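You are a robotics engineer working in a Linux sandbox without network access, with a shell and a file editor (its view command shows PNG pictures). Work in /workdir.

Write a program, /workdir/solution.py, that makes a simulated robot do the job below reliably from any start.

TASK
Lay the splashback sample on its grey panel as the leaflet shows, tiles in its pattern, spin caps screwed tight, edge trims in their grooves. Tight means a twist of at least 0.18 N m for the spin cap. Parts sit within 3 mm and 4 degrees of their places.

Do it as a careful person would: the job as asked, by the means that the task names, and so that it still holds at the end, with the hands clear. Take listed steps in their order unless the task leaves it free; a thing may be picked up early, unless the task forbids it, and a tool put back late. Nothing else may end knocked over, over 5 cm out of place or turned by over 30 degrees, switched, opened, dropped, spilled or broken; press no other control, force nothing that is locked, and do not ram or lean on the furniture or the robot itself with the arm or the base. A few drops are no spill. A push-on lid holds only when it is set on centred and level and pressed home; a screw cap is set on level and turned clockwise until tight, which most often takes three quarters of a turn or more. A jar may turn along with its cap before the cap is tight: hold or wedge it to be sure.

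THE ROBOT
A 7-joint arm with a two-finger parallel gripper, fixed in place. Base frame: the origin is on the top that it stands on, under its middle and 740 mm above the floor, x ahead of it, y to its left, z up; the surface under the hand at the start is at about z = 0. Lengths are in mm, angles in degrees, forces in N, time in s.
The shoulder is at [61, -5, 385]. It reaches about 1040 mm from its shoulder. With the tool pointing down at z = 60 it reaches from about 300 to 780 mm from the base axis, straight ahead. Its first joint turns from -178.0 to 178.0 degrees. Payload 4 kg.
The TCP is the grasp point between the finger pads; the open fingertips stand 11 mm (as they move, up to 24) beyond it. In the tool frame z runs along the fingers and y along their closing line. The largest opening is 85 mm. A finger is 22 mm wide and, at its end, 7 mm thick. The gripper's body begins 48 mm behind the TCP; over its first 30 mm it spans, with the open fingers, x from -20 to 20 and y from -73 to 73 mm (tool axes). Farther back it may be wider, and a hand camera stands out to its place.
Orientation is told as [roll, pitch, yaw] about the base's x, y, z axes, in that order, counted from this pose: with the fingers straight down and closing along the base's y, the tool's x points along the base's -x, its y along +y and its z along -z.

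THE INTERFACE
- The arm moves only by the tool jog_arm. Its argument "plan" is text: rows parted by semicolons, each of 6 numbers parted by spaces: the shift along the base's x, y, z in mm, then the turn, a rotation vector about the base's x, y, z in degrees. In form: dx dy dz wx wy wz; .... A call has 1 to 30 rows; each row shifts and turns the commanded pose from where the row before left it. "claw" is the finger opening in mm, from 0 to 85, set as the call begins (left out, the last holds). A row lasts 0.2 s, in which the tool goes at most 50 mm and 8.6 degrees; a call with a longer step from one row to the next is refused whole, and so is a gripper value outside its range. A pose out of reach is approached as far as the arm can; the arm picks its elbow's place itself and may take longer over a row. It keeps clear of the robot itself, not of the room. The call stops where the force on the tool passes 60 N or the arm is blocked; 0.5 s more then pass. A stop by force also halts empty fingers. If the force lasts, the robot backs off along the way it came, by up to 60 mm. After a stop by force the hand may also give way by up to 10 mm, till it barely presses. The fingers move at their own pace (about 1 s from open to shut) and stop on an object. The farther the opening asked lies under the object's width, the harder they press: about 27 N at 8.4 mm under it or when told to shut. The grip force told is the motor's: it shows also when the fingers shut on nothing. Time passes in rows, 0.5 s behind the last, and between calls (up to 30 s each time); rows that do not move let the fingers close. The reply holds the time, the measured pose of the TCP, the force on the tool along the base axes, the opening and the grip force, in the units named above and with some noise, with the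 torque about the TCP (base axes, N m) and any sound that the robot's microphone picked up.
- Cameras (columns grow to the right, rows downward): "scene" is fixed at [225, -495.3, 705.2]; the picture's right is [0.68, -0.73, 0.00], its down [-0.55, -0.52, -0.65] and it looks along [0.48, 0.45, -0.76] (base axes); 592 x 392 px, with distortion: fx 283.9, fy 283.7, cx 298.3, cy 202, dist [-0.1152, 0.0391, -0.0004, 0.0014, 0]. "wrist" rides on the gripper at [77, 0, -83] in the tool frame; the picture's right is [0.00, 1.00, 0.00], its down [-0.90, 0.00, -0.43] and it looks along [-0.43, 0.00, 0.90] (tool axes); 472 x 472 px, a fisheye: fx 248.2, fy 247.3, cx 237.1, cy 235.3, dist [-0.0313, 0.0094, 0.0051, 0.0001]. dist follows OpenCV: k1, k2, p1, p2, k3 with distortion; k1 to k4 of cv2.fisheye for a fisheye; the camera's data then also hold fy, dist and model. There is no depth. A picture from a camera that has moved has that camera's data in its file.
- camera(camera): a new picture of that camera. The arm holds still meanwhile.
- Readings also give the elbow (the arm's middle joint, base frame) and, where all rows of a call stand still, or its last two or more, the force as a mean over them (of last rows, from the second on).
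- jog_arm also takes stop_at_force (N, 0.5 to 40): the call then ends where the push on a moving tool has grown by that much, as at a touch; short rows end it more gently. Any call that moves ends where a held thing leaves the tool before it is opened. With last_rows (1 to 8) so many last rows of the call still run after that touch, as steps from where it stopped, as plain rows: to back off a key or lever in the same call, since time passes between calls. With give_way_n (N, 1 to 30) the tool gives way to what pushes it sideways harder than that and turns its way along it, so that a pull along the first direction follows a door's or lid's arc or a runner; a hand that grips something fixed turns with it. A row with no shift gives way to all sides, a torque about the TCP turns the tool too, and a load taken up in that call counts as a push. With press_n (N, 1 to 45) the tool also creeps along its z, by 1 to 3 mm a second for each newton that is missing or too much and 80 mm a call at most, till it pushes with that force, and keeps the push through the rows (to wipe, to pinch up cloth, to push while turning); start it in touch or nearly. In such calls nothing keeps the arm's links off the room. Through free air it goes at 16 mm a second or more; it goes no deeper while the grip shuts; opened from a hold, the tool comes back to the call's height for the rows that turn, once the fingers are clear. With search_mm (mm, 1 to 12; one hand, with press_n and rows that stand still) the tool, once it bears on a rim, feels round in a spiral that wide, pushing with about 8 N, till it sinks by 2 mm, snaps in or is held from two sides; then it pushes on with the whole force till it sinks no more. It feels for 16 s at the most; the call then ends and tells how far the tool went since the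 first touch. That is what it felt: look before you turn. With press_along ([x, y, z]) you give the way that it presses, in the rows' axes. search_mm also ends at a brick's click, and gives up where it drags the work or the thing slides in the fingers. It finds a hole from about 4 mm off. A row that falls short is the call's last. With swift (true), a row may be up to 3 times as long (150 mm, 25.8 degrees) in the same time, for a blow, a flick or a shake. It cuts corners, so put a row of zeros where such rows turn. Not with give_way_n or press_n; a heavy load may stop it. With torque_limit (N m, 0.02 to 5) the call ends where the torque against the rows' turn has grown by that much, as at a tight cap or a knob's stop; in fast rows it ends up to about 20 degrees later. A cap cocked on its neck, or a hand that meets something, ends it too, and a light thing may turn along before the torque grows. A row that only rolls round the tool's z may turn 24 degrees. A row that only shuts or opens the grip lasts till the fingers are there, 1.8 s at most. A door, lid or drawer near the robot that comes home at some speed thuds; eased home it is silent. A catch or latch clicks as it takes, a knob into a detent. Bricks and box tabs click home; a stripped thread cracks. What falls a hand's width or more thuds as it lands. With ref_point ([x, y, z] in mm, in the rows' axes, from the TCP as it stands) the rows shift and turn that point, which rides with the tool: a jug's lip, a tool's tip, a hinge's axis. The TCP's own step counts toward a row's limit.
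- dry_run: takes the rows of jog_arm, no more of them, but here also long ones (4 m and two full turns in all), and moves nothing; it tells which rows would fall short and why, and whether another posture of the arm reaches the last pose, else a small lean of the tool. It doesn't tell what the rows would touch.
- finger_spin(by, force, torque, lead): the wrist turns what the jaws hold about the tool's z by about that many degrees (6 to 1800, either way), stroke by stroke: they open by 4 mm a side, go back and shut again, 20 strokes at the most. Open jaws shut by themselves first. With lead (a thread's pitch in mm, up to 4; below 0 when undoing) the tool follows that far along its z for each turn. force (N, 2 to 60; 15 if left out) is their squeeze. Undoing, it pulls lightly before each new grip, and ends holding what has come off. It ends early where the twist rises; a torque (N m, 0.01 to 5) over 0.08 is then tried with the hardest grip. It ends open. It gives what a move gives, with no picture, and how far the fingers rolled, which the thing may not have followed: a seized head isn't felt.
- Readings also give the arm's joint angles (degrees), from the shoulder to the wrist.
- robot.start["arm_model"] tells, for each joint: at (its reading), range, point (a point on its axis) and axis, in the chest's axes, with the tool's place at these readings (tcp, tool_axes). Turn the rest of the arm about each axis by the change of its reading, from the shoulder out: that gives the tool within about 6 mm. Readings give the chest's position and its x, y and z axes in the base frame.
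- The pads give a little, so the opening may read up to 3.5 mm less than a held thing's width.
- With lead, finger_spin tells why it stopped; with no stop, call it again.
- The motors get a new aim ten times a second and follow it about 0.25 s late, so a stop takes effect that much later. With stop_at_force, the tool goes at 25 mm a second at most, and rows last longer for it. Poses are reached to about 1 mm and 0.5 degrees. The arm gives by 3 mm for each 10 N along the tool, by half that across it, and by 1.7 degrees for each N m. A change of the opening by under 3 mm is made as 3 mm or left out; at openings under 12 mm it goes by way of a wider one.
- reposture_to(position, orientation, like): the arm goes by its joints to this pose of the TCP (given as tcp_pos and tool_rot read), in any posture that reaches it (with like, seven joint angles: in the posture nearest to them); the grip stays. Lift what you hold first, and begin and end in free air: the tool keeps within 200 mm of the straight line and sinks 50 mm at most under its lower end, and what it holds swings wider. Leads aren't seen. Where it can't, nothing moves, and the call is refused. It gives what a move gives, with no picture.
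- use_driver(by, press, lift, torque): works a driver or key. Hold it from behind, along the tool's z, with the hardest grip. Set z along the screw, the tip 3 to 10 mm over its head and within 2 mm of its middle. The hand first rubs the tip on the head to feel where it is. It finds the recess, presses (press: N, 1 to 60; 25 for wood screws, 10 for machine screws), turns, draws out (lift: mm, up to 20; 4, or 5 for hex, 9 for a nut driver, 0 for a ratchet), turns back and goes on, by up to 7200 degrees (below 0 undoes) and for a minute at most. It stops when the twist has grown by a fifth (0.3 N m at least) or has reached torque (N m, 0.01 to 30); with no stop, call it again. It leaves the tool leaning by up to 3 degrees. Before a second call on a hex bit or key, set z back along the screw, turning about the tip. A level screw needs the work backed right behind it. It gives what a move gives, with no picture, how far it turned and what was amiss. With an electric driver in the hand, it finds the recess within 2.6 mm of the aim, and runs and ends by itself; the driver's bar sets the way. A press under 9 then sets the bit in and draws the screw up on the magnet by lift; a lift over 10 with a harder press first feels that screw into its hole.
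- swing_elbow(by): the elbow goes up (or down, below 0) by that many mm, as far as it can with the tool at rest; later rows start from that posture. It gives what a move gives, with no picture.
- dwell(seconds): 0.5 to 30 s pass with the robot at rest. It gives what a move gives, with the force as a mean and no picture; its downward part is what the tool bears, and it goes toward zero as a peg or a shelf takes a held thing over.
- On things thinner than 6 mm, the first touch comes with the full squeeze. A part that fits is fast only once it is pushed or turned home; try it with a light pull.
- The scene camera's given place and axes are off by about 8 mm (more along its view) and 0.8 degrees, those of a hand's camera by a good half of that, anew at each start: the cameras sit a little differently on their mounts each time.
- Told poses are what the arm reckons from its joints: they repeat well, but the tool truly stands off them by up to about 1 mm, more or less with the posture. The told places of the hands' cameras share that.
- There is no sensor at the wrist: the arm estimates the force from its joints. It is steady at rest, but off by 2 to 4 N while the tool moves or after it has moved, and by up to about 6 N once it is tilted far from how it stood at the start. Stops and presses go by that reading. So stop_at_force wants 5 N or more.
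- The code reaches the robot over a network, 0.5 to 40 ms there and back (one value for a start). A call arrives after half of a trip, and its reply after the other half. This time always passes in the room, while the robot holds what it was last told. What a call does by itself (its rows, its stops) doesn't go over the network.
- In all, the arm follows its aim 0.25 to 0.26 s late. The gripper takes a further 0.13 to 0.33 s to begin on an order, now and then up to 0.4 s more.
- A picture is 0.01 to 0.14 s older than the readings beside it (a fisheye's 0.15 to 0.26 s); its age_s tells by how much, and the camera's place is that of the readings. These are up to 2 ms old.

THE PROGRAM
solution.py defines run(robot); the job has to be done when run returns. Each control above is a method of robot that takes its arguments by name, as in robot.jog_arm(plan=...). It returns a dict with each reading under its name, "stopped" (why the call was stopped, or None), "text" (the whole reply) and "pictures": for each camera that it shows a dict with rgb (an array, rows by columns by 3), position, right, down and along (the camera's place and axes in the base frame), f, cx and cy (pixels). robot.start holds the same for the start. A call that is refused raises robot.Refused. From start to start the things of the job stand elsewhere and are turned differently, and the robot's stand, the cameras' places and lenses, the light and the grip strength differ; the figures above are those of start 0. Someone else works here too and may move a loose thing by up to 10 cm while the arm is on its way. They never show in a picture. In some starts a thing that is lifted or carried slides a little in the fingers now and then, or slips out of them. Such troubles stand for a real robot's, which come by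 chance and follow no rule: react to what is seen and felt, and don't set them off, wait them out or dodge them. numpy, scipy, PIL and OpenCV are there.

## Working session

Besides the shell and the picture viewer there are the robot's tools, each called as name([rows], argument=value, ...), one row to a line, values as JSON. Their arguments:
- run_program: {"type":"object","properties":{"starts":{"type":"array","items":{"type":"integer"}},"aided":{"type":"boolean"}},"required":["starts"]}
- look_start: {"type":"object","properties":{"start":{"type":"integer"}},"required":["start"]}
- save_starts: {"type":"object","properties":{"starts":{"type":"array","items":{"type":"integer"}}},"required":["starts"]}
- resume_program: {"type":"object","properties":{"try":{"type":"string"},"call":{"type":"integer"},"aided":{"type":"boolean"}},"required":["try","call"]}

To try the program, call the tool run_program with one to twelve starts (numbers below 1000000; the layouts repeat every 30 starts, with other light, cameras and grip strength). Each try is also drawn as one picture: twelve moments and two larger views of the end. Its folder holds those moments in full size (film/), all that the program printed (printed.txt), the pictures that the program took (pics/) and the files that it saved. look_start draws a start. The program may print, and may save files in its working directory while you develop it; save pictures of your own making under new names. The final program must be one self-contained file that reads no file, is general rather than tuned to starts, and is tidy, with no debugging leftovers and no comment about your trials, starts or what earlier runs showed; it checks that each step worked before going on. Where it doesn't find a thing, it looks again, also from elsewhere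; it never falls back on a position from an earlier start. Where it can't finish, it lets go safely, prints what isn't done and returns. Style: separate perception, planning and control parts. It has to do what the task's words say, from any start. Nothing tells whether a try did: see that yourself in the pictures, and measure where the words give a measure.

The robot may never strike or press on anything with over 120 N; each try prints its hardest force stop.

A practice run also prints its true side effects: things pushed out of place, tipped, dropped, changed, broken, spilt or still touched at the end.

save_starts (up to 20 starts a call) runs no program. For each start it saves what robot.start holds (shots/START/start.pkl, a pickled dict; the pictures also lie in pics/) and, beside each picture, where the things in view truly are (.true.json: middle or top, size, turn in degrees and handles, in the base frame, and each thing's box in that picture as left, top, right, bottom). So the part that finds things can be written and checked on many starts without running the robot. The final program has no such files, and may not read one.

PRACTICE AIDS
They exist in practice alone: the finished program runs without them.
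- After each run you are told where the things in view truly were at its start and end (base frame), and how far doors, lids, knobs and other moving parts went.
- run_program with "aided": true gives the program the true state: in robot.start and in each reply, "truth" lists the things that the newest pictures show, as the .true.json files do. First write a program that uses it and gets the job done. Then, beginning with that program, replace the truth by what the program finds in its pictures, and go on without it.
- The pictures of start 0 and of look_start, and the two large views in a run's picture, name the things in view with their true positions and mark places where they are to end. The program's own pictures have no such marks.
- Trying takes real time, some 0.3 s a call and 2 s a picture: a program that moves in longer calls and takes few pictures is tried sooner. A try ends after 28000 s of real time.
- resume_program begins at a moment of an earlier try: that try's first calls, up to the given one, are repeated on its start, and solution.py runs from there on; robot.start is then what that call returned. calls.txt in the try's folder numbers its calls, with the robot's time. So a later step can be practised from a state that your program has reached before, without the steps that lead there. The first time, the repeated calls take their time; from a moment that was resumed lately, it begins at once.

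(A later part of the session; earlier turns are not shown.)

```bash
cd /workdir && cat src/f_room.py src/k_kin.py src/l_route.py
```

```text
KIT = {"blue": (TILE, "blue", 3), "green": (TILE, "green", 3), "cream": (TILE, "cream", 3), "cap": (CAP, "red", 4),
       "long trim": (LONG_TRIM, "grey", 1), "short trim": (SHORT_TRIM, "grey", 2), "post": (POST, "grey", 4)}
ROBOT_STAND = [Box.span((-100, 123), (-131, 220), (76, 103)), Box.span((-105, 105), (-105, 105), (0, 76)),
               Box.span((-90, -20), (137, 207), (0, 900)), Box.span((-85, 115), (-85, 85), (0, 330))]
LEAFLET_SHEET = Box.span((-218, 218), (0, 310), (-25, 1)).moved(SHEET)
FURNITURE = [LEAFLET_SHEET, Box.span((-218, 218), (60, 240), (0, 105)), Box.span((-260, 420), (215, 800), (0, 450))]
BEHIND_ROBOT = Box.span((-1500, 1500), (-1500, -680), (0, 1500))
BENCH = Box.span((-565, 620), (-600, 195), (-50, 80))      # these four in the leaflet's frame
SURE = 0.30        # the score from which a fit counts as the thing


class Part:
    """A part of the kit and where it is. `slot` is the place in the sample that it fills, if it does."""

    def __init__(self, kind, T, score):
        self.kind, self.T, self.score, self.slot = kind, T, score, None
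        self.shape, self.paint, _ = KIT[kind]

    @property
    def middle(self):
        return apply(self.T, self.shape.middle)

    def boxes(self):
        return [box.moved(self.T) for box in self.shape.boxes]


class Room:
    """What is known of the things around the robot."""

    def __init__(self):
        self.panel = self.leaflet = None
        self.trays, self.parts = [], []
        self.unexplored = 275.0         # below this height there may be things that are not known yet

    def furniture(self):
        return [] if self.leaflet is None else [box.moved(self.leaflet) for box in FURNITURE]

    def floors(self):
        things = self.trays + ([] if self.panel is None else [(PANEL, self.panel)])
        return [box.moved(T) for shape, T in things for box in shape.boxes]

    def part_boxes(self, but=None):
        return [box for part in self.parts if part is not but for box in part.boxes()]

    def obstacles(self, but=None):
        unknown = [] if self.leaflet is None else [BEHIND_ROBOT.moved(self.leaflet)]
        if self.unexplored:
            unknown.append(Box.span((-2000, 2000), (-2000, 2000), (0, self.unexplored)))
        return ROBOT_STAND + self.furniture() + self.floors() + self.part_boxes(but) + unknown

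    def levels(self, point, reach):
        """The heights of what a thing near the point may rest on."""
        placed = [box for part in self.parts if part.slot and part.shape is TILE for box in part.boxes()]
        boxes = [box for box in self.floors() + placed if box.distance(np.r_[point[:2], box.T[2, 3]]) < reach]
        covered = any(box.distance(np.r_[point[:2], box.high[2]]) < 0.01 and box.grown((-reach, -reach, 1)).distance(np.r_[point[:2], box.high[2]]) < 0 for box in boxes)
        return sorted({round(box.high[2]) for box in boxes} | (set() if covered else {0}))

    def missing(self, kind):
        return KIT[kind][2] - sum(part.kind == kind for part in self.parts)

    def add(self, part, views):
        """Take in a part. If the kit is complete already, it must be a known one that has been moved here."""
        if self.missing(part.kind) <= 0:
            stale = [other for other in self.parts if other.kind == part.kind and not other.slot
                     and not any(self.in_sight(other, view) for view in views)]
            if part.score < 0.42 or not stale:
                return False
            self.parts.remove(min(stale, key=lambda other: np.linalg.norm(other.middle - part.middle)))
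        self.parts.append(part)
        return True

    def in_sight(self, part, view):
        """Whether the picture shows most of the part, from near by and from above."""
        points, eye = part.shape.skin(part.T), view.pose[:3, 3]
        hidden = np.any([box.hides(points, eye) for box in self.hiders(part.middle, part)], 0)
        return np.mean(view.shows(points) & ~hidden) > 0.6 and unit(eye - part.middle)[2] > 0.6

    def hiders(self, point, but=None, reach=60):
        near = [box for box in self.part_boxes(but) if box.distance(point) < reach]
        return near + ROBOT_STAND[:1] + self.furniture()[:1]


def attitudes(shape, heading):
    """The ways in which a part may be turned: first the usual ones, then the rare ones."""
    def turned(headings, tips, rolls=(0,)):
        return [turn(Z, a) @ turn(X, b) @ turn(Z, c) for a in headings for b in tips for c in rolls]

    if shape is TILE:
        return turned(heading + np.arange(0, 180, 6), [0]), \
            turned(heading + np.arange(0, 180, 10), (-15, 15)) + turned(heading + np.arange(0, 180, 10), (-12, 12), [90])
    if shape is POST:
        return turned(range(0, 90, 10), [0]), \
            turned(range(0, 360, 12), (99, 85)) + turned(range(0, 360, 20), (25, 60), (0, 30, 60))
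    if shape is CAP:
        return turned([0], [0]), turned(range(0, 180, 12), [90]) + turned(range(0, 360, 30), (25, 60))
    return turned(heading + np.arange(-3, 3.1, 1), (0, 90, -90)), turned(heading + np.arange(-6, 6.1, 1.5), (180, 45, -45, 135, -135))


def judge(kind, T, views, room, but=None, free=ANY_WAY, reaches=(5, 3, 2, 1.5)):
    """Fit a part of that kind near the pose T; returns its pose and a score from its edges and its colour."""
    shape, paint, _ = KIT[kind]
    point = apply(T, shape.middle)
    T, score = fit(shape, T, views, free, reaches, hiders=room.hiders(point, but, 60 + np.ptp(shape.points[:, 0]) / 2))
    colour = np.mean(sorted(painted(shape, T, np.zeros((1, 3)), [view], paint)[0] for view in views)[-2:])
    sunk = -min(clearance(apply(T, shape.points), room.part_boxes(but)), 0)
    return T, score * np.clip(colour / 0.8, 0, 1) * np.clip(1.6 - sunk / 4, 0, 1)


def identify(kind, points, views, room):
    """The best pose of a part of that kind that makes a patch of colour, given as points, and its score."""
    shape, paint, _ = KIT[kind]
    middle, heading, (length, _) = main_axis(points)
    views, size = facing(views, middle, 3), np.ptp(shape.points[:, 0])
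    along, across = (max(12, abs(size - length) / 2 + 8) if size > 50 else 12), (21 if shape is TILE else 12)
    levels = np.array(room.levels(middle, size / 2 + 8), float)
    shifts = lattice(np.arange(-along, along + 1, 3), np.arange(-across, across + 1, 3 if shape is TILE else 2), levels) @ turn(Z, heading).T
    best = (None, 0.0)
    for turns in attitudes(shape, heading):
        if views and best[1] < 0.5:
            guesses = search(shape, [shape.resting(R, *middle[:2], 0) for R in turns], shifts, views[:2], 5, paint)
            best = max([best] + [judge(kind, T, views, room) for T in guesses], key=lambda result: result[1])
    return best


def patches(view, paint, room):
    """The patches of a paint that lie on the bench, each as points on the table's plane."""
    mask = view.paints[paint]
    if paint == "grey":
        outline = view.project(PANEL.boxes[0].moved(room.panel).grown(2).outline(10))
        on_panel = cv2.fillConvexPoly(np.zeros(mask.shape, np.uint8), cv2.convexHull(np.round(outline).astype(np.int32)), 1)
        green = view.rgb[..., 1].astype(np.uint8)
        mask = mask * ((on_panel == 0) | (green > 1.13 * cv2.medianBlur(green, 61)))
    eye, found = view.pose[:3, 3], []
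    for pixels in blobs(cv2.morphologyEx(mask, cv2.MORPH_OPEN, np.ones((4, 4), np.uint8)), 40):
        points = view.ground(pixels[::len(pixels) // 400 + 1], 0.0)
        hidden = np.any([box.grown(4).hides(points, eye) for box in ROBOT_STAND + room.furniture()], 0)
        keep = ~hidden & (BENCH.moved(room.leaflet).distance(points) < 0) & (unit(eye - points)[:, 2] > 0.55)
        if keep.mean() > 0.3:
            cut = sample(cv2.erode(view.clear, np.ones((7, 7)), borderValue=0), pixels).min() < 1 or not keep.all()
            found.append((cut, np.linalg.norm(points.mean(0) - eye), points[keep], len(pixels) / len(points), eye))
    return found


def discover(views, room):
    """Add to the room those parts in the pictures that are not known yet."""
    for paint in ("blue", "green", "red", "cream", "grey"):
        kinds = [kind for kind in KIT if KIT[kind][1] == paint]
        failed = []
        for *_, points, pixels_each, eye in sorted((p for view in views for p in patches(view, paint, room)), key=lambda p: p[:2]):
            while True:
                near = [box.grown(4) for box in room.part_boxes() if box.distance(points).min() < 70]
                points = points[~np.any([box.hides(points, eye) for box in near] + [np.zeros(len(points))], 0)]
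                area = len(points) * pixels_each * (np.linalg.norm(points.mean(0) - eye) / 248) ** 2 if len(points) > 8 else 0
                if area < (1200 if KIT[kinds[0]][0] is TILE else 220):
                    break
                floor = room.levels(points.mean(0), 1)[-1]
                raised = eye + (points - eye) * (1 - (floor + 16) / eye[2])
                middle, _, (length, _) = main_axis(raised)
                if sum(np.linalg.norm(middle - other) < 15 for other in failed) > 1:
                    break
                fits = [(kind, *identify(kind, raised, views, room)) for kind in kinds
                        if paint != "grey" or (length > 70) != (kind == "post") or 55 < length < 110]
                kind, T, score = max(fits, key=lambda result: result[2], default=(None, None, 0))
                if score < SURE or not room.add(Part(kind, T, score), views):
                    failed.append(middle)
                    break


def review(views, room):
    """Bring the loose parts up to date with new pictures: forget those that are gone, add those that have come."""
    for part in [part for part in room.parts if not part.slot]:
        seen = [view for view in facing(views, part.middle, 3) if room.in_sight(part, view)]
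        if seen:
            T, score = judge(part.kind, part.T, seen, room, part)
            colour = max(painted(part.shape, part.T, np.zeros((1, 3)), [view], part.paint)[0] for view in seen)
            if score >= SURE and len(seen) > 1:
                part.T, part.score = T, score
            elif (score < 0.6 * SURE or apart(T, part.T)[0] > 6) and colour < 0.7 and fit(part.shape, part.T, seen, SLIDING, (2, 1.5))[1] < SURE:
                room.parts.remove(part)
    discover(views, room)


def in_hand(part, grasp, view, room):
    """The grasp as the picture shows it, and its score. Between the pads a part can only slide and swivel."""
    axes = np.kron(np.eye(2), view.tool[:3, :3].T)
    firm = dict(free=axes, stiffness=np.array([0.05, 1, 0.05, 3, 0.3, 3]))
    T, score = fit(part.shape, view.tool @ inverse(grasp), [view], **firm)
    if score < 0.42:
        pads = view.tool @ pose(Z * 15)
        poses = [pads @ pose(R=turn(Y, a)) @ inverse(pads) @ view.tool @ inverse(grasp) for a in range(-40, 41, 4)]
        shifts = lattice(np.arange(-16, 17, 2), [0], np.arange(-4, 15, 2)) @ axes[:3, :3]
        guesses = search(part.shape, poses, shifts, [view], 4, part.paint)
        T, score = max((T, score), best_fit(part.shape, guesses, [view], **firm), key=lambda result: result[1])
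    return inverse(T) @ view.tool, score

class Kinematics:
    """Joint angles for tool poses, one answer for each place of the elbow and flip of the wrist."""
    SWIVELS = np.array([0, 15, -15, 30, -30, 45, -45, 60, -60, 75, -75], float)
    MAST = np.array([-55.0, 172.0])        # the upright pole on the robot's own foot plate

    def __init__(self, start):
        model, chest = start["arm_model"], np.array(start["chest position"])
        self.axes, self.points = unit(model["axis"]), np.array(model["point"]) + chest
        self.at, self.limits = np.array(model["at"]), np.array(model["range"])
        self.tool = pose(np.array(model["tcp"]) + chest, np.array(model["tool_axes"]).T)
        tool, joints = self.forward(np.zeros((1, 7)))
        self.shoulder = np.r_[joints[0, 0, :2], joints[0, 1, 2]]
        self.upper, self.fore, self.hand = np.diff(np.r_[joints[0, [1, 3, 5], 2], tool[0, 2, 3]])

    def forward(self, q):
        """Tool poses and a point on each joint for the rows of joint angles q."""
        R, p, joints = np.tile(np.eye(3), (len(q), 1, 1)), np.zeros((len(q), 3)), []
        for axis, point, change in zip(self.axes, self.points, (q - self.at).T):
            joints.append(R @ point + p)
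            R = R @ Rotation.from_rotvec(np.outer(change, axis), degrees=True).as_matrix()
            p = joints[-1] - R @ point
        T = np.tile(np.eye(4), (len(q), 1, 1))
        T[:, :3, :3], T[:, :3, 3] = R @ self.tool[:3, :3], R @ self.tool[:3, 3] + p
        return T, np.stack(joints, 1)

    def links(self, q):
        """Points along the middle of the arm, from above the shoulder to the flange."""
        joints = self.forward(q)[1][:, [1, 3, 5, 6]]
        share = np.array([0.25, 0.5, 0.75, 1])[:, None]
        return (joints[:, :-1, None] * (1 - share) + joints[:, 1:, None] * share).reshape(len(q), -1, 3)[:, 1:]

    def _solve(self, wrist, R, swivel, flip):
        reach = np.linalg.norm(wrist - self.shoulder, axis=1)
        line = unit(wrist - self.shoulder)
        side = unit(np.cross(Z, line))
        rise = np.arccos(np.clip((self.upper ** 2 + reach ** 2 - self.fore ** 2) / (2 * self.upper * reach), -1, 1))
        out = np.cos(swivel)[:, None] * np.cross(line, side) + np.sin(swivel)[:, None] * side
        upper = np.cos(rise)[:, None] * line + np.sin(rise)[:, None] * out
        fore = unit(line * reach[:, None] - upper * self.upper)
        ahead = np.where(np.sum(upper[:, :2] * line[:, :2], 1) < 0, -1, 1)
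        q1, q2 = np.arctan2(ahead * upper[:, 1], ahead * upper[:, 0]), ahead * np.arccos(upper[:, 2])
        arm = Rotation.from_euler("ZY", np.c_[q1, q2])
        local = arm.inv().apply(fore)
        q3, q4 = np.arctan2(local[:, 1], local[:, 0]), np.arccos(np.clip(local[:, 2], -1, 1))
        W = (arm * Rotation.from_euler("ZY", np.c_[q3, q4])).inv().as_matrix() @ R @ turn(Z, 180)
        q5, q6 = np.arctan2(flip * W[:, 1, 2], flip * W[:, 0, 2]), flip * np.arccos(np.clip(W[:, 2, 2], -1, 1))
        q7 = np.arctan2(flip * W[:, 2, 1], -flip * W[:, 2, 0])
        return np.degrees(np.c_[q1, q2, -q3, q4, -q5, q6, -q7])

    def postures(self, tools):
        """Joint angles (poses, choices, 7) and the strain of each, which is infinite where out of reach."""
        tools, choices = np.reshape(tools, (-1, 4, 4)), 2 * len(self.SWIVELS)
        T = np.repeat(tools, choices, 0)
        swivel = np.tile(np.radians(self.SWIVELS), 2 * len(tools))
        flip = np.tile(np.repeat([1, -1], len(self.SWIVELS)), len(tools))
        wrist = T[:, :3, 3] - self.hand * T[:, :3, 2]
        q = self._solve(wrist, T[:, :3, :3], swivel, flip)
        q = self._solve(2 * wrist - self.forward(q)[1][:, 5], T[:, :3, :3], swivel, flip)
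        room = np.minimum(q - self.limits[:, 0], self.limits[:, 1] - q)
        strain = np.sum(np.clip(1 - room / [30, 20, 30, 6, 35, 20, 35], 0, None) ** 2, 1) * 4
        wrist_freedom = np.hypot(np.sin(np.radians(q[:, 5])), 0.4 * np.cos(np.radians(q[:, 4])))
        strain += 8 * np.clip(1 - wrist_freedom / 0.45, 0, None) ** 2 + 2 * np.clip(1 - np.abs(q[:, 1]) / 15, 0, None)
        strain += 1.3 * np.abs(swivel) + 0.5 * (flip < 0) + np.clip(1 - q[:, 3] / 25, 0, None) * 3
        strain[np.any(room < [5, 5, 5, 1, 8, 4, 8], 1) | (q[:, 3] < 10)] = np.inf
        mast = np.linalg.norm(self.links(q)[..., :2] - self.MAST, axis=2).min(1)
        strain += np.where(mast < 110, np.inf, 2 * np.clip((170 - mast) / 60, 0, None) ** 2)
        return q.reshape(-1, choices, 7), strain.reshape(-1, choices)



@functools.lru_cache(None)
def hand_points(gap, step):
    boxes = hand_boxes(gap)
    return np.concatenate([box.surface(step if box.high[2] > -15 else 2.5 * step) for box in boxes])


ARM_RADIUS = 65.0
JOINT_COST = np.array([1, 1, 1.5, 1, 1.5, 1.5, 0.7]) / 200


class Router:
    """Finds postures for tool poses, and ways between them that keep clear of the room."""

    def __init__(self, kinematics, room):
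        self.kinematics, self.room = kinematics, room

    def options(self, tools, near):
        """For each tool pose its cheapest posture, coming from the joint angles `near`, and the cost."""
        q, strain = self.kinematics.postures(tools)
        cost = strain + np.abs(q - near) @ JOINT_COST
        pick = np.arange(len(q)), cost.argmin(1)
        return q[pick], cost[pick]

    def leg_clearance(self, a, b, body):
        """The clearance of the arm, and of the points `body` on its tool, at steps from joint angles a to b."""
        q = np.linspace(a, b, int(np.abs(b - a).max() / 3) + 2)
        tools, links = self.kinematics.forward(q)[0], self.kinematics.links(q)
        obstacles, furniture = self.room.obstacles(), self.room.furniture()
        return np.array([min(clearance(apply(tool, body), obstacles), clearance(link, furniture, 100) - ARM_RADIUS)
                         for tool, link in zip(tools, links)])

    def _clear(self, way, body):
        first, last = (self.leg_clearance(q, q, body)[0] for q in (way[0], way[-1]))
        gaps = np.concatenate([self.leg_clearance(a, b, body) for a, b in zip(way, way[1:])])
        steps = np.arange(len(gaps))
        return np.all(gaps >= np.minimum(22, np.minimum(first - 2 + 2 * steps, last - 2 + 2 * steps[::-1])))

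    def _ways(self, a, b):
        yield [a, b]
        tools = self.kinematics.forward(np.array([a, b, (a + b) / 2]))[0]
        for height in (110, 160, 230, 320, 400):
            raised = [shifted(T, Z * max(0, height - T[2, 3])) for T in tools]
            raised[2] = pointing_down(raised[2][:3, 3], yaw_of(raised[2]) + 180)
            inner = shifted(raised[2], unit(raised[2][:3, 3] * (1, 1, 0)) * (400 - np.hypot(*raised[2][:2, 3])))
            stops = []
            for T, old, near in zip(raised + [inner], list(tools) + [None], (a, b, (a + b) / 2, (a + b) / 2)):
                q, cost = (near[None], [0]) if old is not None and np.allclose(T, old) else self.options(T, near)
                stops.append([q[0]] if np.isfinite(cost[0]) else [])
            for middle in ([], stops[2], stops[3]):
                yield [a] + stops[0] + middle + stops[1] + [b]

    def route(self, a, b, body):
        """Postures that lead from a to b in short legs, or None."""
        for way in self._ways(a, b):
            if self._clear(way, body):
                legs = [(p, q) for p, q in zip(way, way[1:]) if np.abs(q - p).max() > 0.01]
                return [stop for p, q in legs for stop in np.linspace(p, q, int(np.abs(q - p)[:6].max() / 70) + 2)[1:]]
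        return None

    def viewpoints(self, point, height, near, body, yaws=None):
        """Postures that put the camera about `height` over the point, with the tool near one of the yaws; the best first."""
        outward = unit((point - self.kinematics.shoulder) * (1, 1, 0))
        tools, penalty = [], []
        for turned, rise, out, lean in itertools.product(range(-150, 181, 30), (0, 50, 110), (0, 70, -70, 150), (0, 20)):
            yaw = turned + (yaws[0] if yaws else 0)
            R = turn(np.cross(Z, outward), lean) @ turn(Z, yaw) @ TOOL_DOWN
            tools.append(pose(point + Z * (height + rise) + outward * out - R @ CAMERA, R))
            off = min(abs((yaw - wanted + 180) % 360 - 180) for wanted in yaws or [yaw])
            penalty.append(rise / 35 + abs(out) / 50 + lean / 12 + off / 25)
        q, cost = self.options(np.array(tools), near)
        cost += penalty
        return (q[k] for k in np.argsort(cost) if np.isfinite(cost[k]) and self.leg_clearance(q[k], q[k], body)[0] >= 22)
```

```bash
cd /workdir && cat src/m_grasp.py src/p_arm.py src/r_job.py src/x_exp.py
```

```text
class Grasp:
    """A hold on a part: the tool's pose in the part's frame, the width between the pads, and how poor a hold it is."""

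    def __init__(self, H, width, cost):
        self.H, self.width, self.cost = H, width, cost


def grasp_family(frames, width, spots, leans):
    """Grasps that close along y of a frame and come from its z side, leaning about the closing line.

    A spot is (shift along x, depth of the pads' lowest corner under the frame, cost).
    """
    for F, flip, lean, (shift, depth, cost) in itertools.product(frames, (0, 180), leans, spots):
        R = turn(Z, flip) @ turn(Y, lean) @ TOOL_DOWN
        reach = (depth - 11 * abs(R[2, 0])) / -R[2, 2]
        yield Grasp(F @ pose(X * shift + R[:, 2] * (reach - fingertip(width)), R), width, cost + abs(shift) / 20)


@functools.lru_cache(None)
def grasps_of(shape):
    slight, steep = (0, -10, 10, -20, 20, -32, 32), (-60, -52, -44, 44, 52, 60)
    on_side = pose(R=turn(Y, 90))
    if shape is POST:
        straight, diagonal = ([flat_pose(0, 0, 31, yaw + a) for a in (0, 90)] for yaw in (0, 45))
        lying = [flat_pose(0, 0, 27, yaw) @ on_side for yaw in range(0, 360, 90)]
        families = [grasp_family(diagonal, 12, [(0, 12, 0)], slight + (-45, 45)), grasp_family(straight, 14, [(0, 12, 0.8)], slight + (-45, 45)),
                    grasp_family(lying, 14, [(0, 7, 1.5), (-5, 5, 2.5)], steep + (0,))]
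    elif shape is CAP:
        standing = [flat_pose(0, 0, 15, yaw) for yaw in range(0, 180, 15)]
        lying = [flat_pose(0, 0, 11, yaw) @ on_side for yaw in (0, 180)]
        families = [grasp_family(standing, 28, [(0, 8, 0), (0, 4, 0.5)], slight),
                    grasp_family(lying, 28, [(-3, 10, 1.5), (3, 10, 1.5), (-4, 7, 2), (4, 7, 2)], steep + (0,))]
    elif shape is TILE:
        spots = [(shift, depth, cost) for shift in (0, -14, 14, -28, 28) for depth, cost in ((7.5, 0), (5.5, 0.3))]
        families = [grasp_family([pose(Z * TILE_HEIGHT)], 50, spots, slight)]
    else:
        shifts = (0, -15, 15, -30, 30, -45, 45)
        sides = [pose((0, 0, TRIM_HEIGHT / 2), turn(X, a)) for a in (90, -90)]
        families = [grasp_family([pose(Z * TRIM_HEIGHT)], 12, [(shift, 8.0, 0) for shift in shifts], slight),
                    grasp_family([pose(Z * TRIM_HEIGHT)], 12, [(shift, 15, 0.5) for shift in shifts], steep + (-32, 32)),
                    grasp_family(sides, TRIM_HEIGHT, [(shift, 4.5, 1) for shift in shifts], steep + (-32, 32, 0))]
    return list(itertools.chain(*families))


def lookalikes(shape, T):
    """The poses in which a part looks just as it does at T."""
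    step = 90 if shape is POST else 15 if shape is CAP else 180
    return [T @ flat_pose(0, 0, 0, yaw) for yaw in range(0, 360, step)]


class Stop:
    """A pose at which the hand grips or lets go, the way up from it, and the posture at the top of that way."""

    def __init__(self, tool, way, posture, opening):
        self.tool, self.way, self.posture, self.opening = tool, way, posture, opening


class Planner:
    """Chooses how to take a part so that it can also be set down where it has to go."""

    def __init__(self, router):
        self.router, self.room = router, router.room

    def reach(self, tools, rise, near):
        """For each tool pose the cost of getting there from `rise` above it, and the posture up there."""
        cost, postures = np.full(len(tools), np.inf), np.zeros((len(tools), 7))
        lean = np.degrees(np.arccos(np.clip(-tools[:, 2, 2], -1, 1)))
        usable = (lean < 66) & (np.abs(tools[:, 2, 1]) < 0.55)
        if usable.any():
            above = tools[usable].copy()
            above[:, 2, 3] += rise
            (low, low_strain), (high, high_strain) = (self.router.kinematics.postures(T) for T in (tools[usable], above))
            total = np.maximum(low_strain, high_strain) + np.abs(high - near) @ JOINT_COST + (np.abs(high - low).max(2) / 25) ** 3
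            pick = np.arange(len(total)), total.argmin(1)
            cost[usable], postures[usable] = total[pick] + lean[usable] / 12, high[pick]
        return cost, postures

    def stop(self, part, grasp, tool, rise, posture, openings, least):
        """The stop with the widest of the openings that leaves the hand room, and its cost; None if there is no room."""
        obstacles, arm_room = self.room.obstacles(part), clearance(self.router.kinematics.links(posture[None])[0], self.room.furniture(), 100)
        way = Z - tool[:3, 1] * tool[2, 1]
        way *= rise / way[2]
        for extra in openings if arm_room > ARM_RADIUS + 15 else ():
            opening = min(85, grasp.width + extra)
            points = apply(tool, np.r_[hand_points(opening, 5.0), hand_points(grasp.width, 8.0)])
            tips = points[:, 2] < points[:, 2].min() + 20
            room = min(clearance(points[tips], obstacles, 5), *(clearance(points[~tips] + way * share, obstacles, 9) - 4 for share in (0, 0.5, 1)))
            if room >= least:
                return Stop(tool, way, posture, opening), (5 - room) / 5 + (openings[0] - extra) / 12
        return None, np.inf

    def picks(self, part, near):
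        """The ways to take the part, as (cost, grasp, stop), the cheapest first."""
        grasps = grasps_of(part.shape)
        tools = part.T @ np.array([grasp.H for grasp in grasps])
        costs, postures = self.reach(tools, PICK_RISE, near)
        found = []
        for grasp, tool, cost, posture in zip(grasps, tools, costs, postures):
            if np.isfinite(cost):
                stop, tightness = self.stop(part, grasp, tool, PICK_RISE, posture, (22, 12, 7), 1.2)
                found += [(cost + tightness + grasp.cost, grasp, stop)] if stop else []
        return sorted(found, key=lambda pick: pick[0])

    def transfer(self, part, picks, goal):
        """The cheapest of the picks that also brings the part to the goal, as a Transfer; None if there is none."""
        pairs = list(itertools.product(picks[:max(24, 1500 // len(goal.targets))], goal.targets))
        if not pairs:
            return None
        tools = np.array([goal.tool_for(T, grasp) for (_, grasp, _), (T, _) in pairs])
        costs, postures = self.reach(tools, goal.rise, np.array([stop.posture for (_, _, stop), _ in pairs])[:, None])
        costs += [first + second + (tool - T @ grasp.H)[2, 3] / 3 for ((first, grasp, _), (T, second)), tool in zip(pairs, tools)]
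        best, least = None, np.inf
        for n in itertools.takewhile(lambda n: costs[n] < least, np.argsort(costs)[:150]):
            (_, grasp, pick), (T, _) = pairs[n]
            place, tightness = self.stop(part, grasp, tools[n], goal.rise, postures[n], (10, 6), 0.2)
            if costs[n] + tightness < least:
                least = costs[n] + tightness
                best = Transfer(grasp, pick, place, T, least)
        return best


Transfer = collections.namedtuple("Transfer", "grasp pick place target cost")
PICK_RISE = 50.0


class Goal:
    """Where a part may be set down: poses with their costs, and the height from which it comes straight down.

    The fingertips stay above `floor`, so the part may have to be let go a little above its target.
    """

    def __init__(self, targets, rise, floor=0.0):
        self.targets, self.rise, self.floor = targets, rise, floor

    def tool_for(self, target, grasp):
        tool = target @ grasp.H
        tips = apply(tool, Box.CORNERS * (11, grasp.width / 2 + 7.3, 0) + Z * fingertip(grasp.width))
        return shifted(tool, Z * max(0, self.floor - tips[:, 2].min()))


class Slot:
    """A place in the sample, for a part of some kind. `row` is 1 or -1 for the tiles of the far and near rows."""

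    def __init__(self, name, kind, x, y, z, yaw, rise, row=0):
        self.name, self.kind, self.local, self.rise, self.row = name, kind, flat_pose(x, y, z, yaw), rise, row
        self.shape = KIT[kind][0]

    def goal(self, panel):
        """Where the arm cannot stand upright, a near tile is let go with its outer edge raised."""
        hinge = pose(Y * 25)
        tips = (0, 4, 8, 12) if self.row < 0 else (0,)
        targets = [(T, tip / 3) for tip in tips
                   for T in lookalikes(self.shape, panel @ self.local @ hinge @ pose(R=turn(X, -tip)) @ inverse(hinge))]
        return Goal(targets, self.rise, panel[2, 3] + TILE_HEIGHT + 0.5 if self.row else 0.0)


def slots_for(pattern):
    """All places, in the leaflet's order."""
    def corner(x, y):
        return ("far " if y > 0 else "near ") + ("right" if x > 0 else "left")

    columns, rows = {0: "centre", -1: "left", 1: "right"}, {0: "middle", 1: "far", -1: "near"}
    return [Slot(corner(x, y) + " post", "post", x, y, -POCKET_DEPTH, 0, 30) for x, y in POCKETS] \
        + [Slot(f"{columns[i]} tile of the {rows[j]} row", pattern[i, j], *PITCH * (i, j), 0, 0, 62, j) for j in rows for i in columns] \
        + [Slot(corner(x, y) + " cap", "cap", x, y, TILE_HEIGHT, 0, 52) for x, y in POCKETS] \
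        + [Slot("long trim", "long trim", 0, GROOVE_Y, -TONGUE, 0, 40)] \
        + [Slot(columns[i] + " trim", "short trim", i * GROOVE_X, 0, -TONGUE, 90, 40) for i in (-1, 1)]


# ========================================================================= control

class Trouble(Exception):
    """A step did not go as planned."""


class Arm:
    """The robot's controls. `aim` is the commanded pose, to which the rows of a jog add."""

    def __init__(self, robot, router):
        self.robot, self.router, self.state = robot, router, robot.start
        self.aim, self.optics, self.load = self.tool, Optics(), np.zeros((0, 3))

    @property
    def tool(self):
        return pose(self.state["tcp_pos"], Rotation.from_euler("xyz", self.state["tool_rot"], degrees=True).as_matrix() @ TOOL_DOWN)

    @property
    def joints(self):
        return np.array(self.state["joint angles"], float)

    @property
    def gap(self):
        return float(np.clip(self.state["finger_gap"], 0, 85))

    @property
    def body(self):
        """Points on the hand and on what it holds, in the tool frame."""
        return np.r_[hand_points(round(self.gap), 11.0), self.load]

    def command(self, name, **arguments):
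        """Run a control; returns why it was stopped, or None."""
        self.state = getattr(self.robot, name)(**arguments)
        return self.state["stopped"]

    def follow(self, poses, step=20.0, **options):
        """Move through the poses in straight lines, by `step` mm a row; returns why it was stopped, or None."""
        rows = []
        for a, b in zip([self.aim] + poses, poses):
            distance, angle = apart(a, b)
            count = int(max(distance / step, angle / 6) + 1)
            rows += [(difference(a, b) / count, between(a, b, (k + 1) / count)) for k in range(count)]
        for first in range(0, len(rows), 30):
            batch = rows[first:first + 30]
            stopped = self.command("jog_arm", plan=";".join(" ".join("%.3f" % v for v in row) for row, _ in batch), **options)
            self.aim = self.tool if stopped else batch[-1][1]
            if stopped:
                return stopped
        return None

    def home_in(self, T, lead):
        """Come to the pose T from `lead` (shift and turn) off it, making up for the joints' lag."""
        aim = T
        for _ in range(4):
            self.follow([nudged(aim, lead), aim], step=4.0)
            error = difference(self.tool, T)
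            if np.linalg.norm(error[:2]) < 0.2 and abs(error[5]) < 0.15:
                return
            aim = nudged(aim, error)

    def lower(self, way, force=8.0, step=5.0):
        """Move along the way until the tool touches something; returns whether it did."""
        return bool(self.follow([shifted(self.aim, way)], step=step, stop_at_force=force))

    def grip(self, gap):
        self.follow([self.aim], claw=float(np.clip(gap, 0, 85)))

    def travel(self, postures):
        """Go by the joints to the first of the postures to which there is a clear way."""
        for goal in itertools.islice(postures, 5):
            route = self.router.route(self.joints, goal, self.body)
            try:
                for q in route or []:
                    self.aim = self.router.kinematics.forward(q[None])[0][0]
                    angles = Rotation.from_matrix(self.aim[:3, :3] @ TOOL_DOWN).as_euler("xyz", degrees=True)
                    if self.command("reposture_to", position=self.aim[:3, 3].tolist(), orientation=angles.tolist(), like=q.tolist()):
                        self.aim = self.tool
                        raise Trouble("the arm was stopped on its way")
            except self.robot.Refused:
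                self.aim = self.tool
                continue
            if route is not None:
                return
        raise Trouble("there is no clear way")

    def look(self):
        self.command("dwell", seconds=0.5)
        return View(self.robot.camera(camera="wrist")["pictures"]["wrist"], self.tool, round(self.gap), self.optics)

    def look_at(self, point, height, yaws=None):
        self.travel(self.router.viewpoints(np.array(point, float), height, self.joints, self.body, yaws))
        return self.look()


# ========================================================================= the job

SURVEY = ((-300, -290), (-430, -130), (-290, -60), (0, -290), (260, -330), (410, -280), (300, -140), (440, -50), (300, 10))


class Job:
    def __init__(self, robot):
        self.room = Room()
        router = Router(Kinematics(robot.start), self.room)
        self.planner, self.arm = Planner(router), Arm(robot, router)
        self.slots = []

    # ---- getting to know the bench

    def find_work(self):
        """Find the panel and the leaflet, and read the pattern."""
        arm, room = self.arm, self.room
        arm.follow([shifted(arm.aim, Z * max(0, 340 - arm.aim[2, 3]))], claw=85.0)
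        for bearing in (0, 40, -40, 80, -80):
            panel, score = find_panel([arm.look_at(turn(Z, bearing) @ X * 370, 430)])
            if score < SURE:
                continue
            views = []
            for x, y in ((-70, 70), (90, 70), (100, 140), (-20, 0)):
                views.append(arm.look_at(apply(panel, (x, y, -PANEL_TOP)), 400))
                panel, score = fit(PANEL, panel, views, SLIDING, (9, 6, 4, 2))
                if score < SURE:
                    break
                leaflet, score = find_leaflet(views, panel)
                pattern = read_pattern(views, leaflet)
                if len(views) > 1 and score > SURE and pattern:
                    room.panel, room.leaflet, room.unexplored, self.slots = panel, leaflet, 64.0, slots_for(pattern)
                    return
        raise Trouble("the panel and the leaflet were not found")

    def calibrate(self):
        arm, room = self.arm, self.room
        stations = ((60, 0, 0), (40, -20, -45), (0, 20, -90), (-40, -20, -135), (-60, 0, 180))
        views = [arm.look_at(apply(room.panel, (x, y, 0)), 165, [yaw_of(room.panel) + yaw]) for x, y, yaw in stations]
        arm.optics.mount, room.panel, score = calibrate(views, room.panel)
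        arm.optics.grey = chroma(shade(views, apply(room.panel, lattice(range(-140, 141, 10), range(-70, 71, 10), [0]))))
        trace("calibrate", score, difference(np.eye(4), arm.optics.mount), room.panel[:3, 3], yaw_of(room.panel))

    def survey(self):
        arm, room = self.arm, self.room
        heading = yaw_of(room.leaflet)
        views = [arm.look_at(apply(room.leaflet, (x, y, 0)), 270, [heading, heading + 180]) for x, y in SURVEY]
        room.trays = [(shape, find_tray(shape, views, room.leaflet, side)[0]) for shape, side in ((TILE_TRAY, -1), (PARTS_TRAY, 1))]
        review(views, room)
        room.unexplored = 0.0
        trace("survey", {k: room.missing(k) for k in KIT if room.missing(k)})

    # ---- handling parts

    def pick(self, part, goal):
        arm, room, planner = self.arm, self.room, self.planner
        plan = planner.transfer(part, planner.picks(part, arm.joints), goal)
        if not plan:
            raise Trouble("no plan")
        arm.grip(85)
        views = [arm.look_at(part.middle, 190, [yaw_of(plan.pick.tool) + 180])]
        arm.travel([plan.pick.posture])
        views.append(arm.look())
        before = part.T
        review(views, room)
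        if part not in room.parts:
            raise Trouble("the part is gone")
        trace("pick", part.kind, part.middle, tilt_of(part.T), part.score, difference(before, part.T))
        plan = planner.transfer(part, planner.picks(part, arm.joints), goal)
        arm.travel([plan.pick.posture])
        arm.grip(plan.pick.opening)
        arm.follow([shifted(plan.pick.tool, plan.pick.way)])
        if arm.follow([plan.pick.tool], step=5.0, stop_at_force=10.0):
            trace("touched early", difference(arm.tool, plan.pick.tool))
        arm.grip(0)
        held = inverse(part.T) @ arm.tool
        room.parts.remove(part)
        arm.follow([shifted(arm.aim, plan.pick.way)], step=10.0)
        H, score = in_hand(part, plan.grasp.H, arm.look(), room)
        trace("in hand", score, difference(inverse(plan.grasp.H), inverse(H)), "vs seen", difference(inverse(held), inverse(H)))
        arm.load = apply(inverse(H), part.shape.points[::3])
        return plan._replace(grasp=Grasp(H, plan.grasp.width, 0))

    def sight(self, part, grasp):
        view = self.arm.look()
        H, score = in_hand(part, grasp.H, view, self.room)
        part.T = view.tool @ inverse(H)
        panel, panel_score = fit(PANEL, self.room.panel, [view], np.eye(6)[[0, 1, 2, 5]], hiders=self.room.part_boxes() + [b.grown(1.5) for b in part.boxes()], stiffness=np.array([.02, .02, 1, .02]))
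        trace("sight", score, difference(inverse(grasp.H), inverse(H)), "panel", panel_score, difference(self.room.panel, panel))
        return Grasp(H, grasp.width, 0), panel

    def fill(self, slot):
        arm, room = self.arm, self.room
        goal = slot.goal(room.panel)
        loose = [part for part in room.parts if part.kind == slot.kind and not part.slot]
        plans = [(self.planner.transfer(part, self.planner.picks(part, arm.joints), goal), part) for part in loose]
        part = min(((plan.cost, n, part) for n, (plan, part) in enumerate(plans) if plan))[2]
        plan = self.pick(part, goal)
        local = inverse(room.panel) @ plan.target
        arm.travel([plan.place.posture])
        grasp, panel = self.sight(part, plan.grasp)
        entry = {"post": 4, "cap": 29}.get(slot.kind, 39 if slot.shape is TILE else 10)
        arm.follow([shifted(panel @ local @ grasp.H, Z * (entry + 9))], step=10.0)
        grasp, panel = self.sight(part, grasp)
        tool = slot.goal(panel).tool_for(panel @ local, grasp)
        seated = panel @ local @ grasp.H
        arm.home_in(shifted(seated, Z * (entry + 3)), np.array([1.5, 1.5, 4, 0, 0, 1.0]))
        trace("homed", difference(arm.tool, shifted(seated, Z * (entry + 3))))
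        touched = arm.lower(Z * (tool[2, 3] - arm.tool[2, 3] - 2.5), 6.0, 2.0)
        trace("lowered", touched, difference(arm.tool, tool))
        arm.load = np.zeros((0, 3))
        if slot.kind == "cap":
            for _ in range(3):
                arm.command("finger_spin", by=720, force=20, torque=0.3, lead=2.0)
                trace(arm.state["text"][:700], arm.tool[2, 3] - tool[2, 3])
                if "tight" in arm.state["text"] or "rose" in arm.state["text"] or arm.state["stopped"]:
                    break
            arm.aim = arm.tool
        else:
            arm.grip(plan.place.opening)
        arm.follow([shifted(arm.aim, Z * 55)], step=10.0)
        arm.grip(85)
        view = arm.look()
        panel, _ = fit(PANEL, room.panel, [view], SLIDING, hiders=room.part_boxes())
        want = min(lookalikes(part.shape, panel @ slot.local), key=lambda T: apart(T, plan.target)[1])
        T, score = judge(part.kind, want, [view], room)
        trace("RESULT", slot.name, score, difference(np.eye(4), inverse(want) @ T))
        part.T, part.slot = room.panel @ slot.local, slot
        room.parts.append(part)

import pickle, time, traceback, base64, zlib
LOG=[]; TAG=['']; OUT=open('trace.txt','w'); NCALL=[0]
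def trace(*a):
    print('#',*[('%.2f'%x if isinstance(x,(float,np.floating)) else x) for x in a],file=OUT,flush=True)
def look(self):
    self.command("dwell", seconds=0.5)
    o=self.robot.camera(camera="wrist"); NCALL[0]+=1
    LOG.append(dict(pic=o['pictures']['wrist'],state={k:v for k,v in self.state.items() if k not in('pictures','truth')},tag=TAG[0],truth=o.get('truth'),call=NCALL[0]))
    print('   pic',len(LOG)-1,file=OUT)
    return View(o["pictures"]["wrist"], self.tool, round(self.gap), self.optics)
Arm.look=look
_command=Arm.command
def command(self,name,**k):
    NCALL[0]+=1
    try: r=_command(self,name,**k)
    except self.robot.Refused as e:
        print('   REFUSED',name,np.round(k.get('position',0)),np.round(k.get('like',0)),e,file=OUT); raise
    s=self.state; extra=[l for l in s['text'].split('\n') if l.split(':')[0].strip() not in ('t','tcp_pos','tool_rot','force','torque','finger_gap','grip_force','joint angles','elbow','chest position','chest axes','')]
    if name!='dwell' or extra: print('  ',NCALL[0],name[:4],s['t'],s['tcp_pos'],s['tool_rot'],'F',s['force'],'M',s['torque'][2],'g',s['finger_gap'],s['grip_force'],np.round(s['joint angles']).astype(int).tolist() if name[0]=='r' else '',{a:b for a,b in k.items() if a not in('plan','position','orientation','like')} or '',r or '',' '.join(extra)[:300],file=OUT,flush=True)
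    return r
Arm.command=command
np.set_printoptions(precision=2,suppress=True,linewidth=170)
def snap(job):
    r=job.room
    return dict(panel=r.panel,leaflet=r.leaflet,trays=[T for _,T in r.trays],parts=[(p.kind,p.T,p.score,p.slot and p.slot.name) for p in r.parts],mount=job.arm.optics.mount,grey=job.arm.optics.grey,kinds=[s.kind for s in job.slots],call=NCALL[0],aim=job.arm.aim)
PAT={(-1, -1): 'green', (-1, 0): 'cream', (-1, 1): 'blue', (0, -1): 'cream', (0, 0): 'blue', (0, 1): 'green', (1, -1): 'blue', (1, 0): 'green', (1, 1): 'cream'}
def restore(job,S):
    r=job.room; r.panel,r.leaflet,r.unexplored=S['panel'],S['leaflet'],0.0; r.trays=list(zip((TILE_TRAY,PARTS_TRAY),S['trays'])); job.slots=slots_for(PAT)
    job.arm.optics.mount,job.arm.optics.grey=S['mount'],S['grey']; job.arm.aim=S['aim']; NCALL[0]=S['call']; r.parts=[]
    for k,T,sc,sl in S['parts']:
        p=Part(k,T,sc); p.slot=next((s for s in job.slots if s.name==sl),None); r.parts.append(p)
SNAPS={}
def dump(job):
    pickle.dump(dict(log=LOG,snaps=SNAPS,**snap(job)),open('log.pkl','wb'))
```

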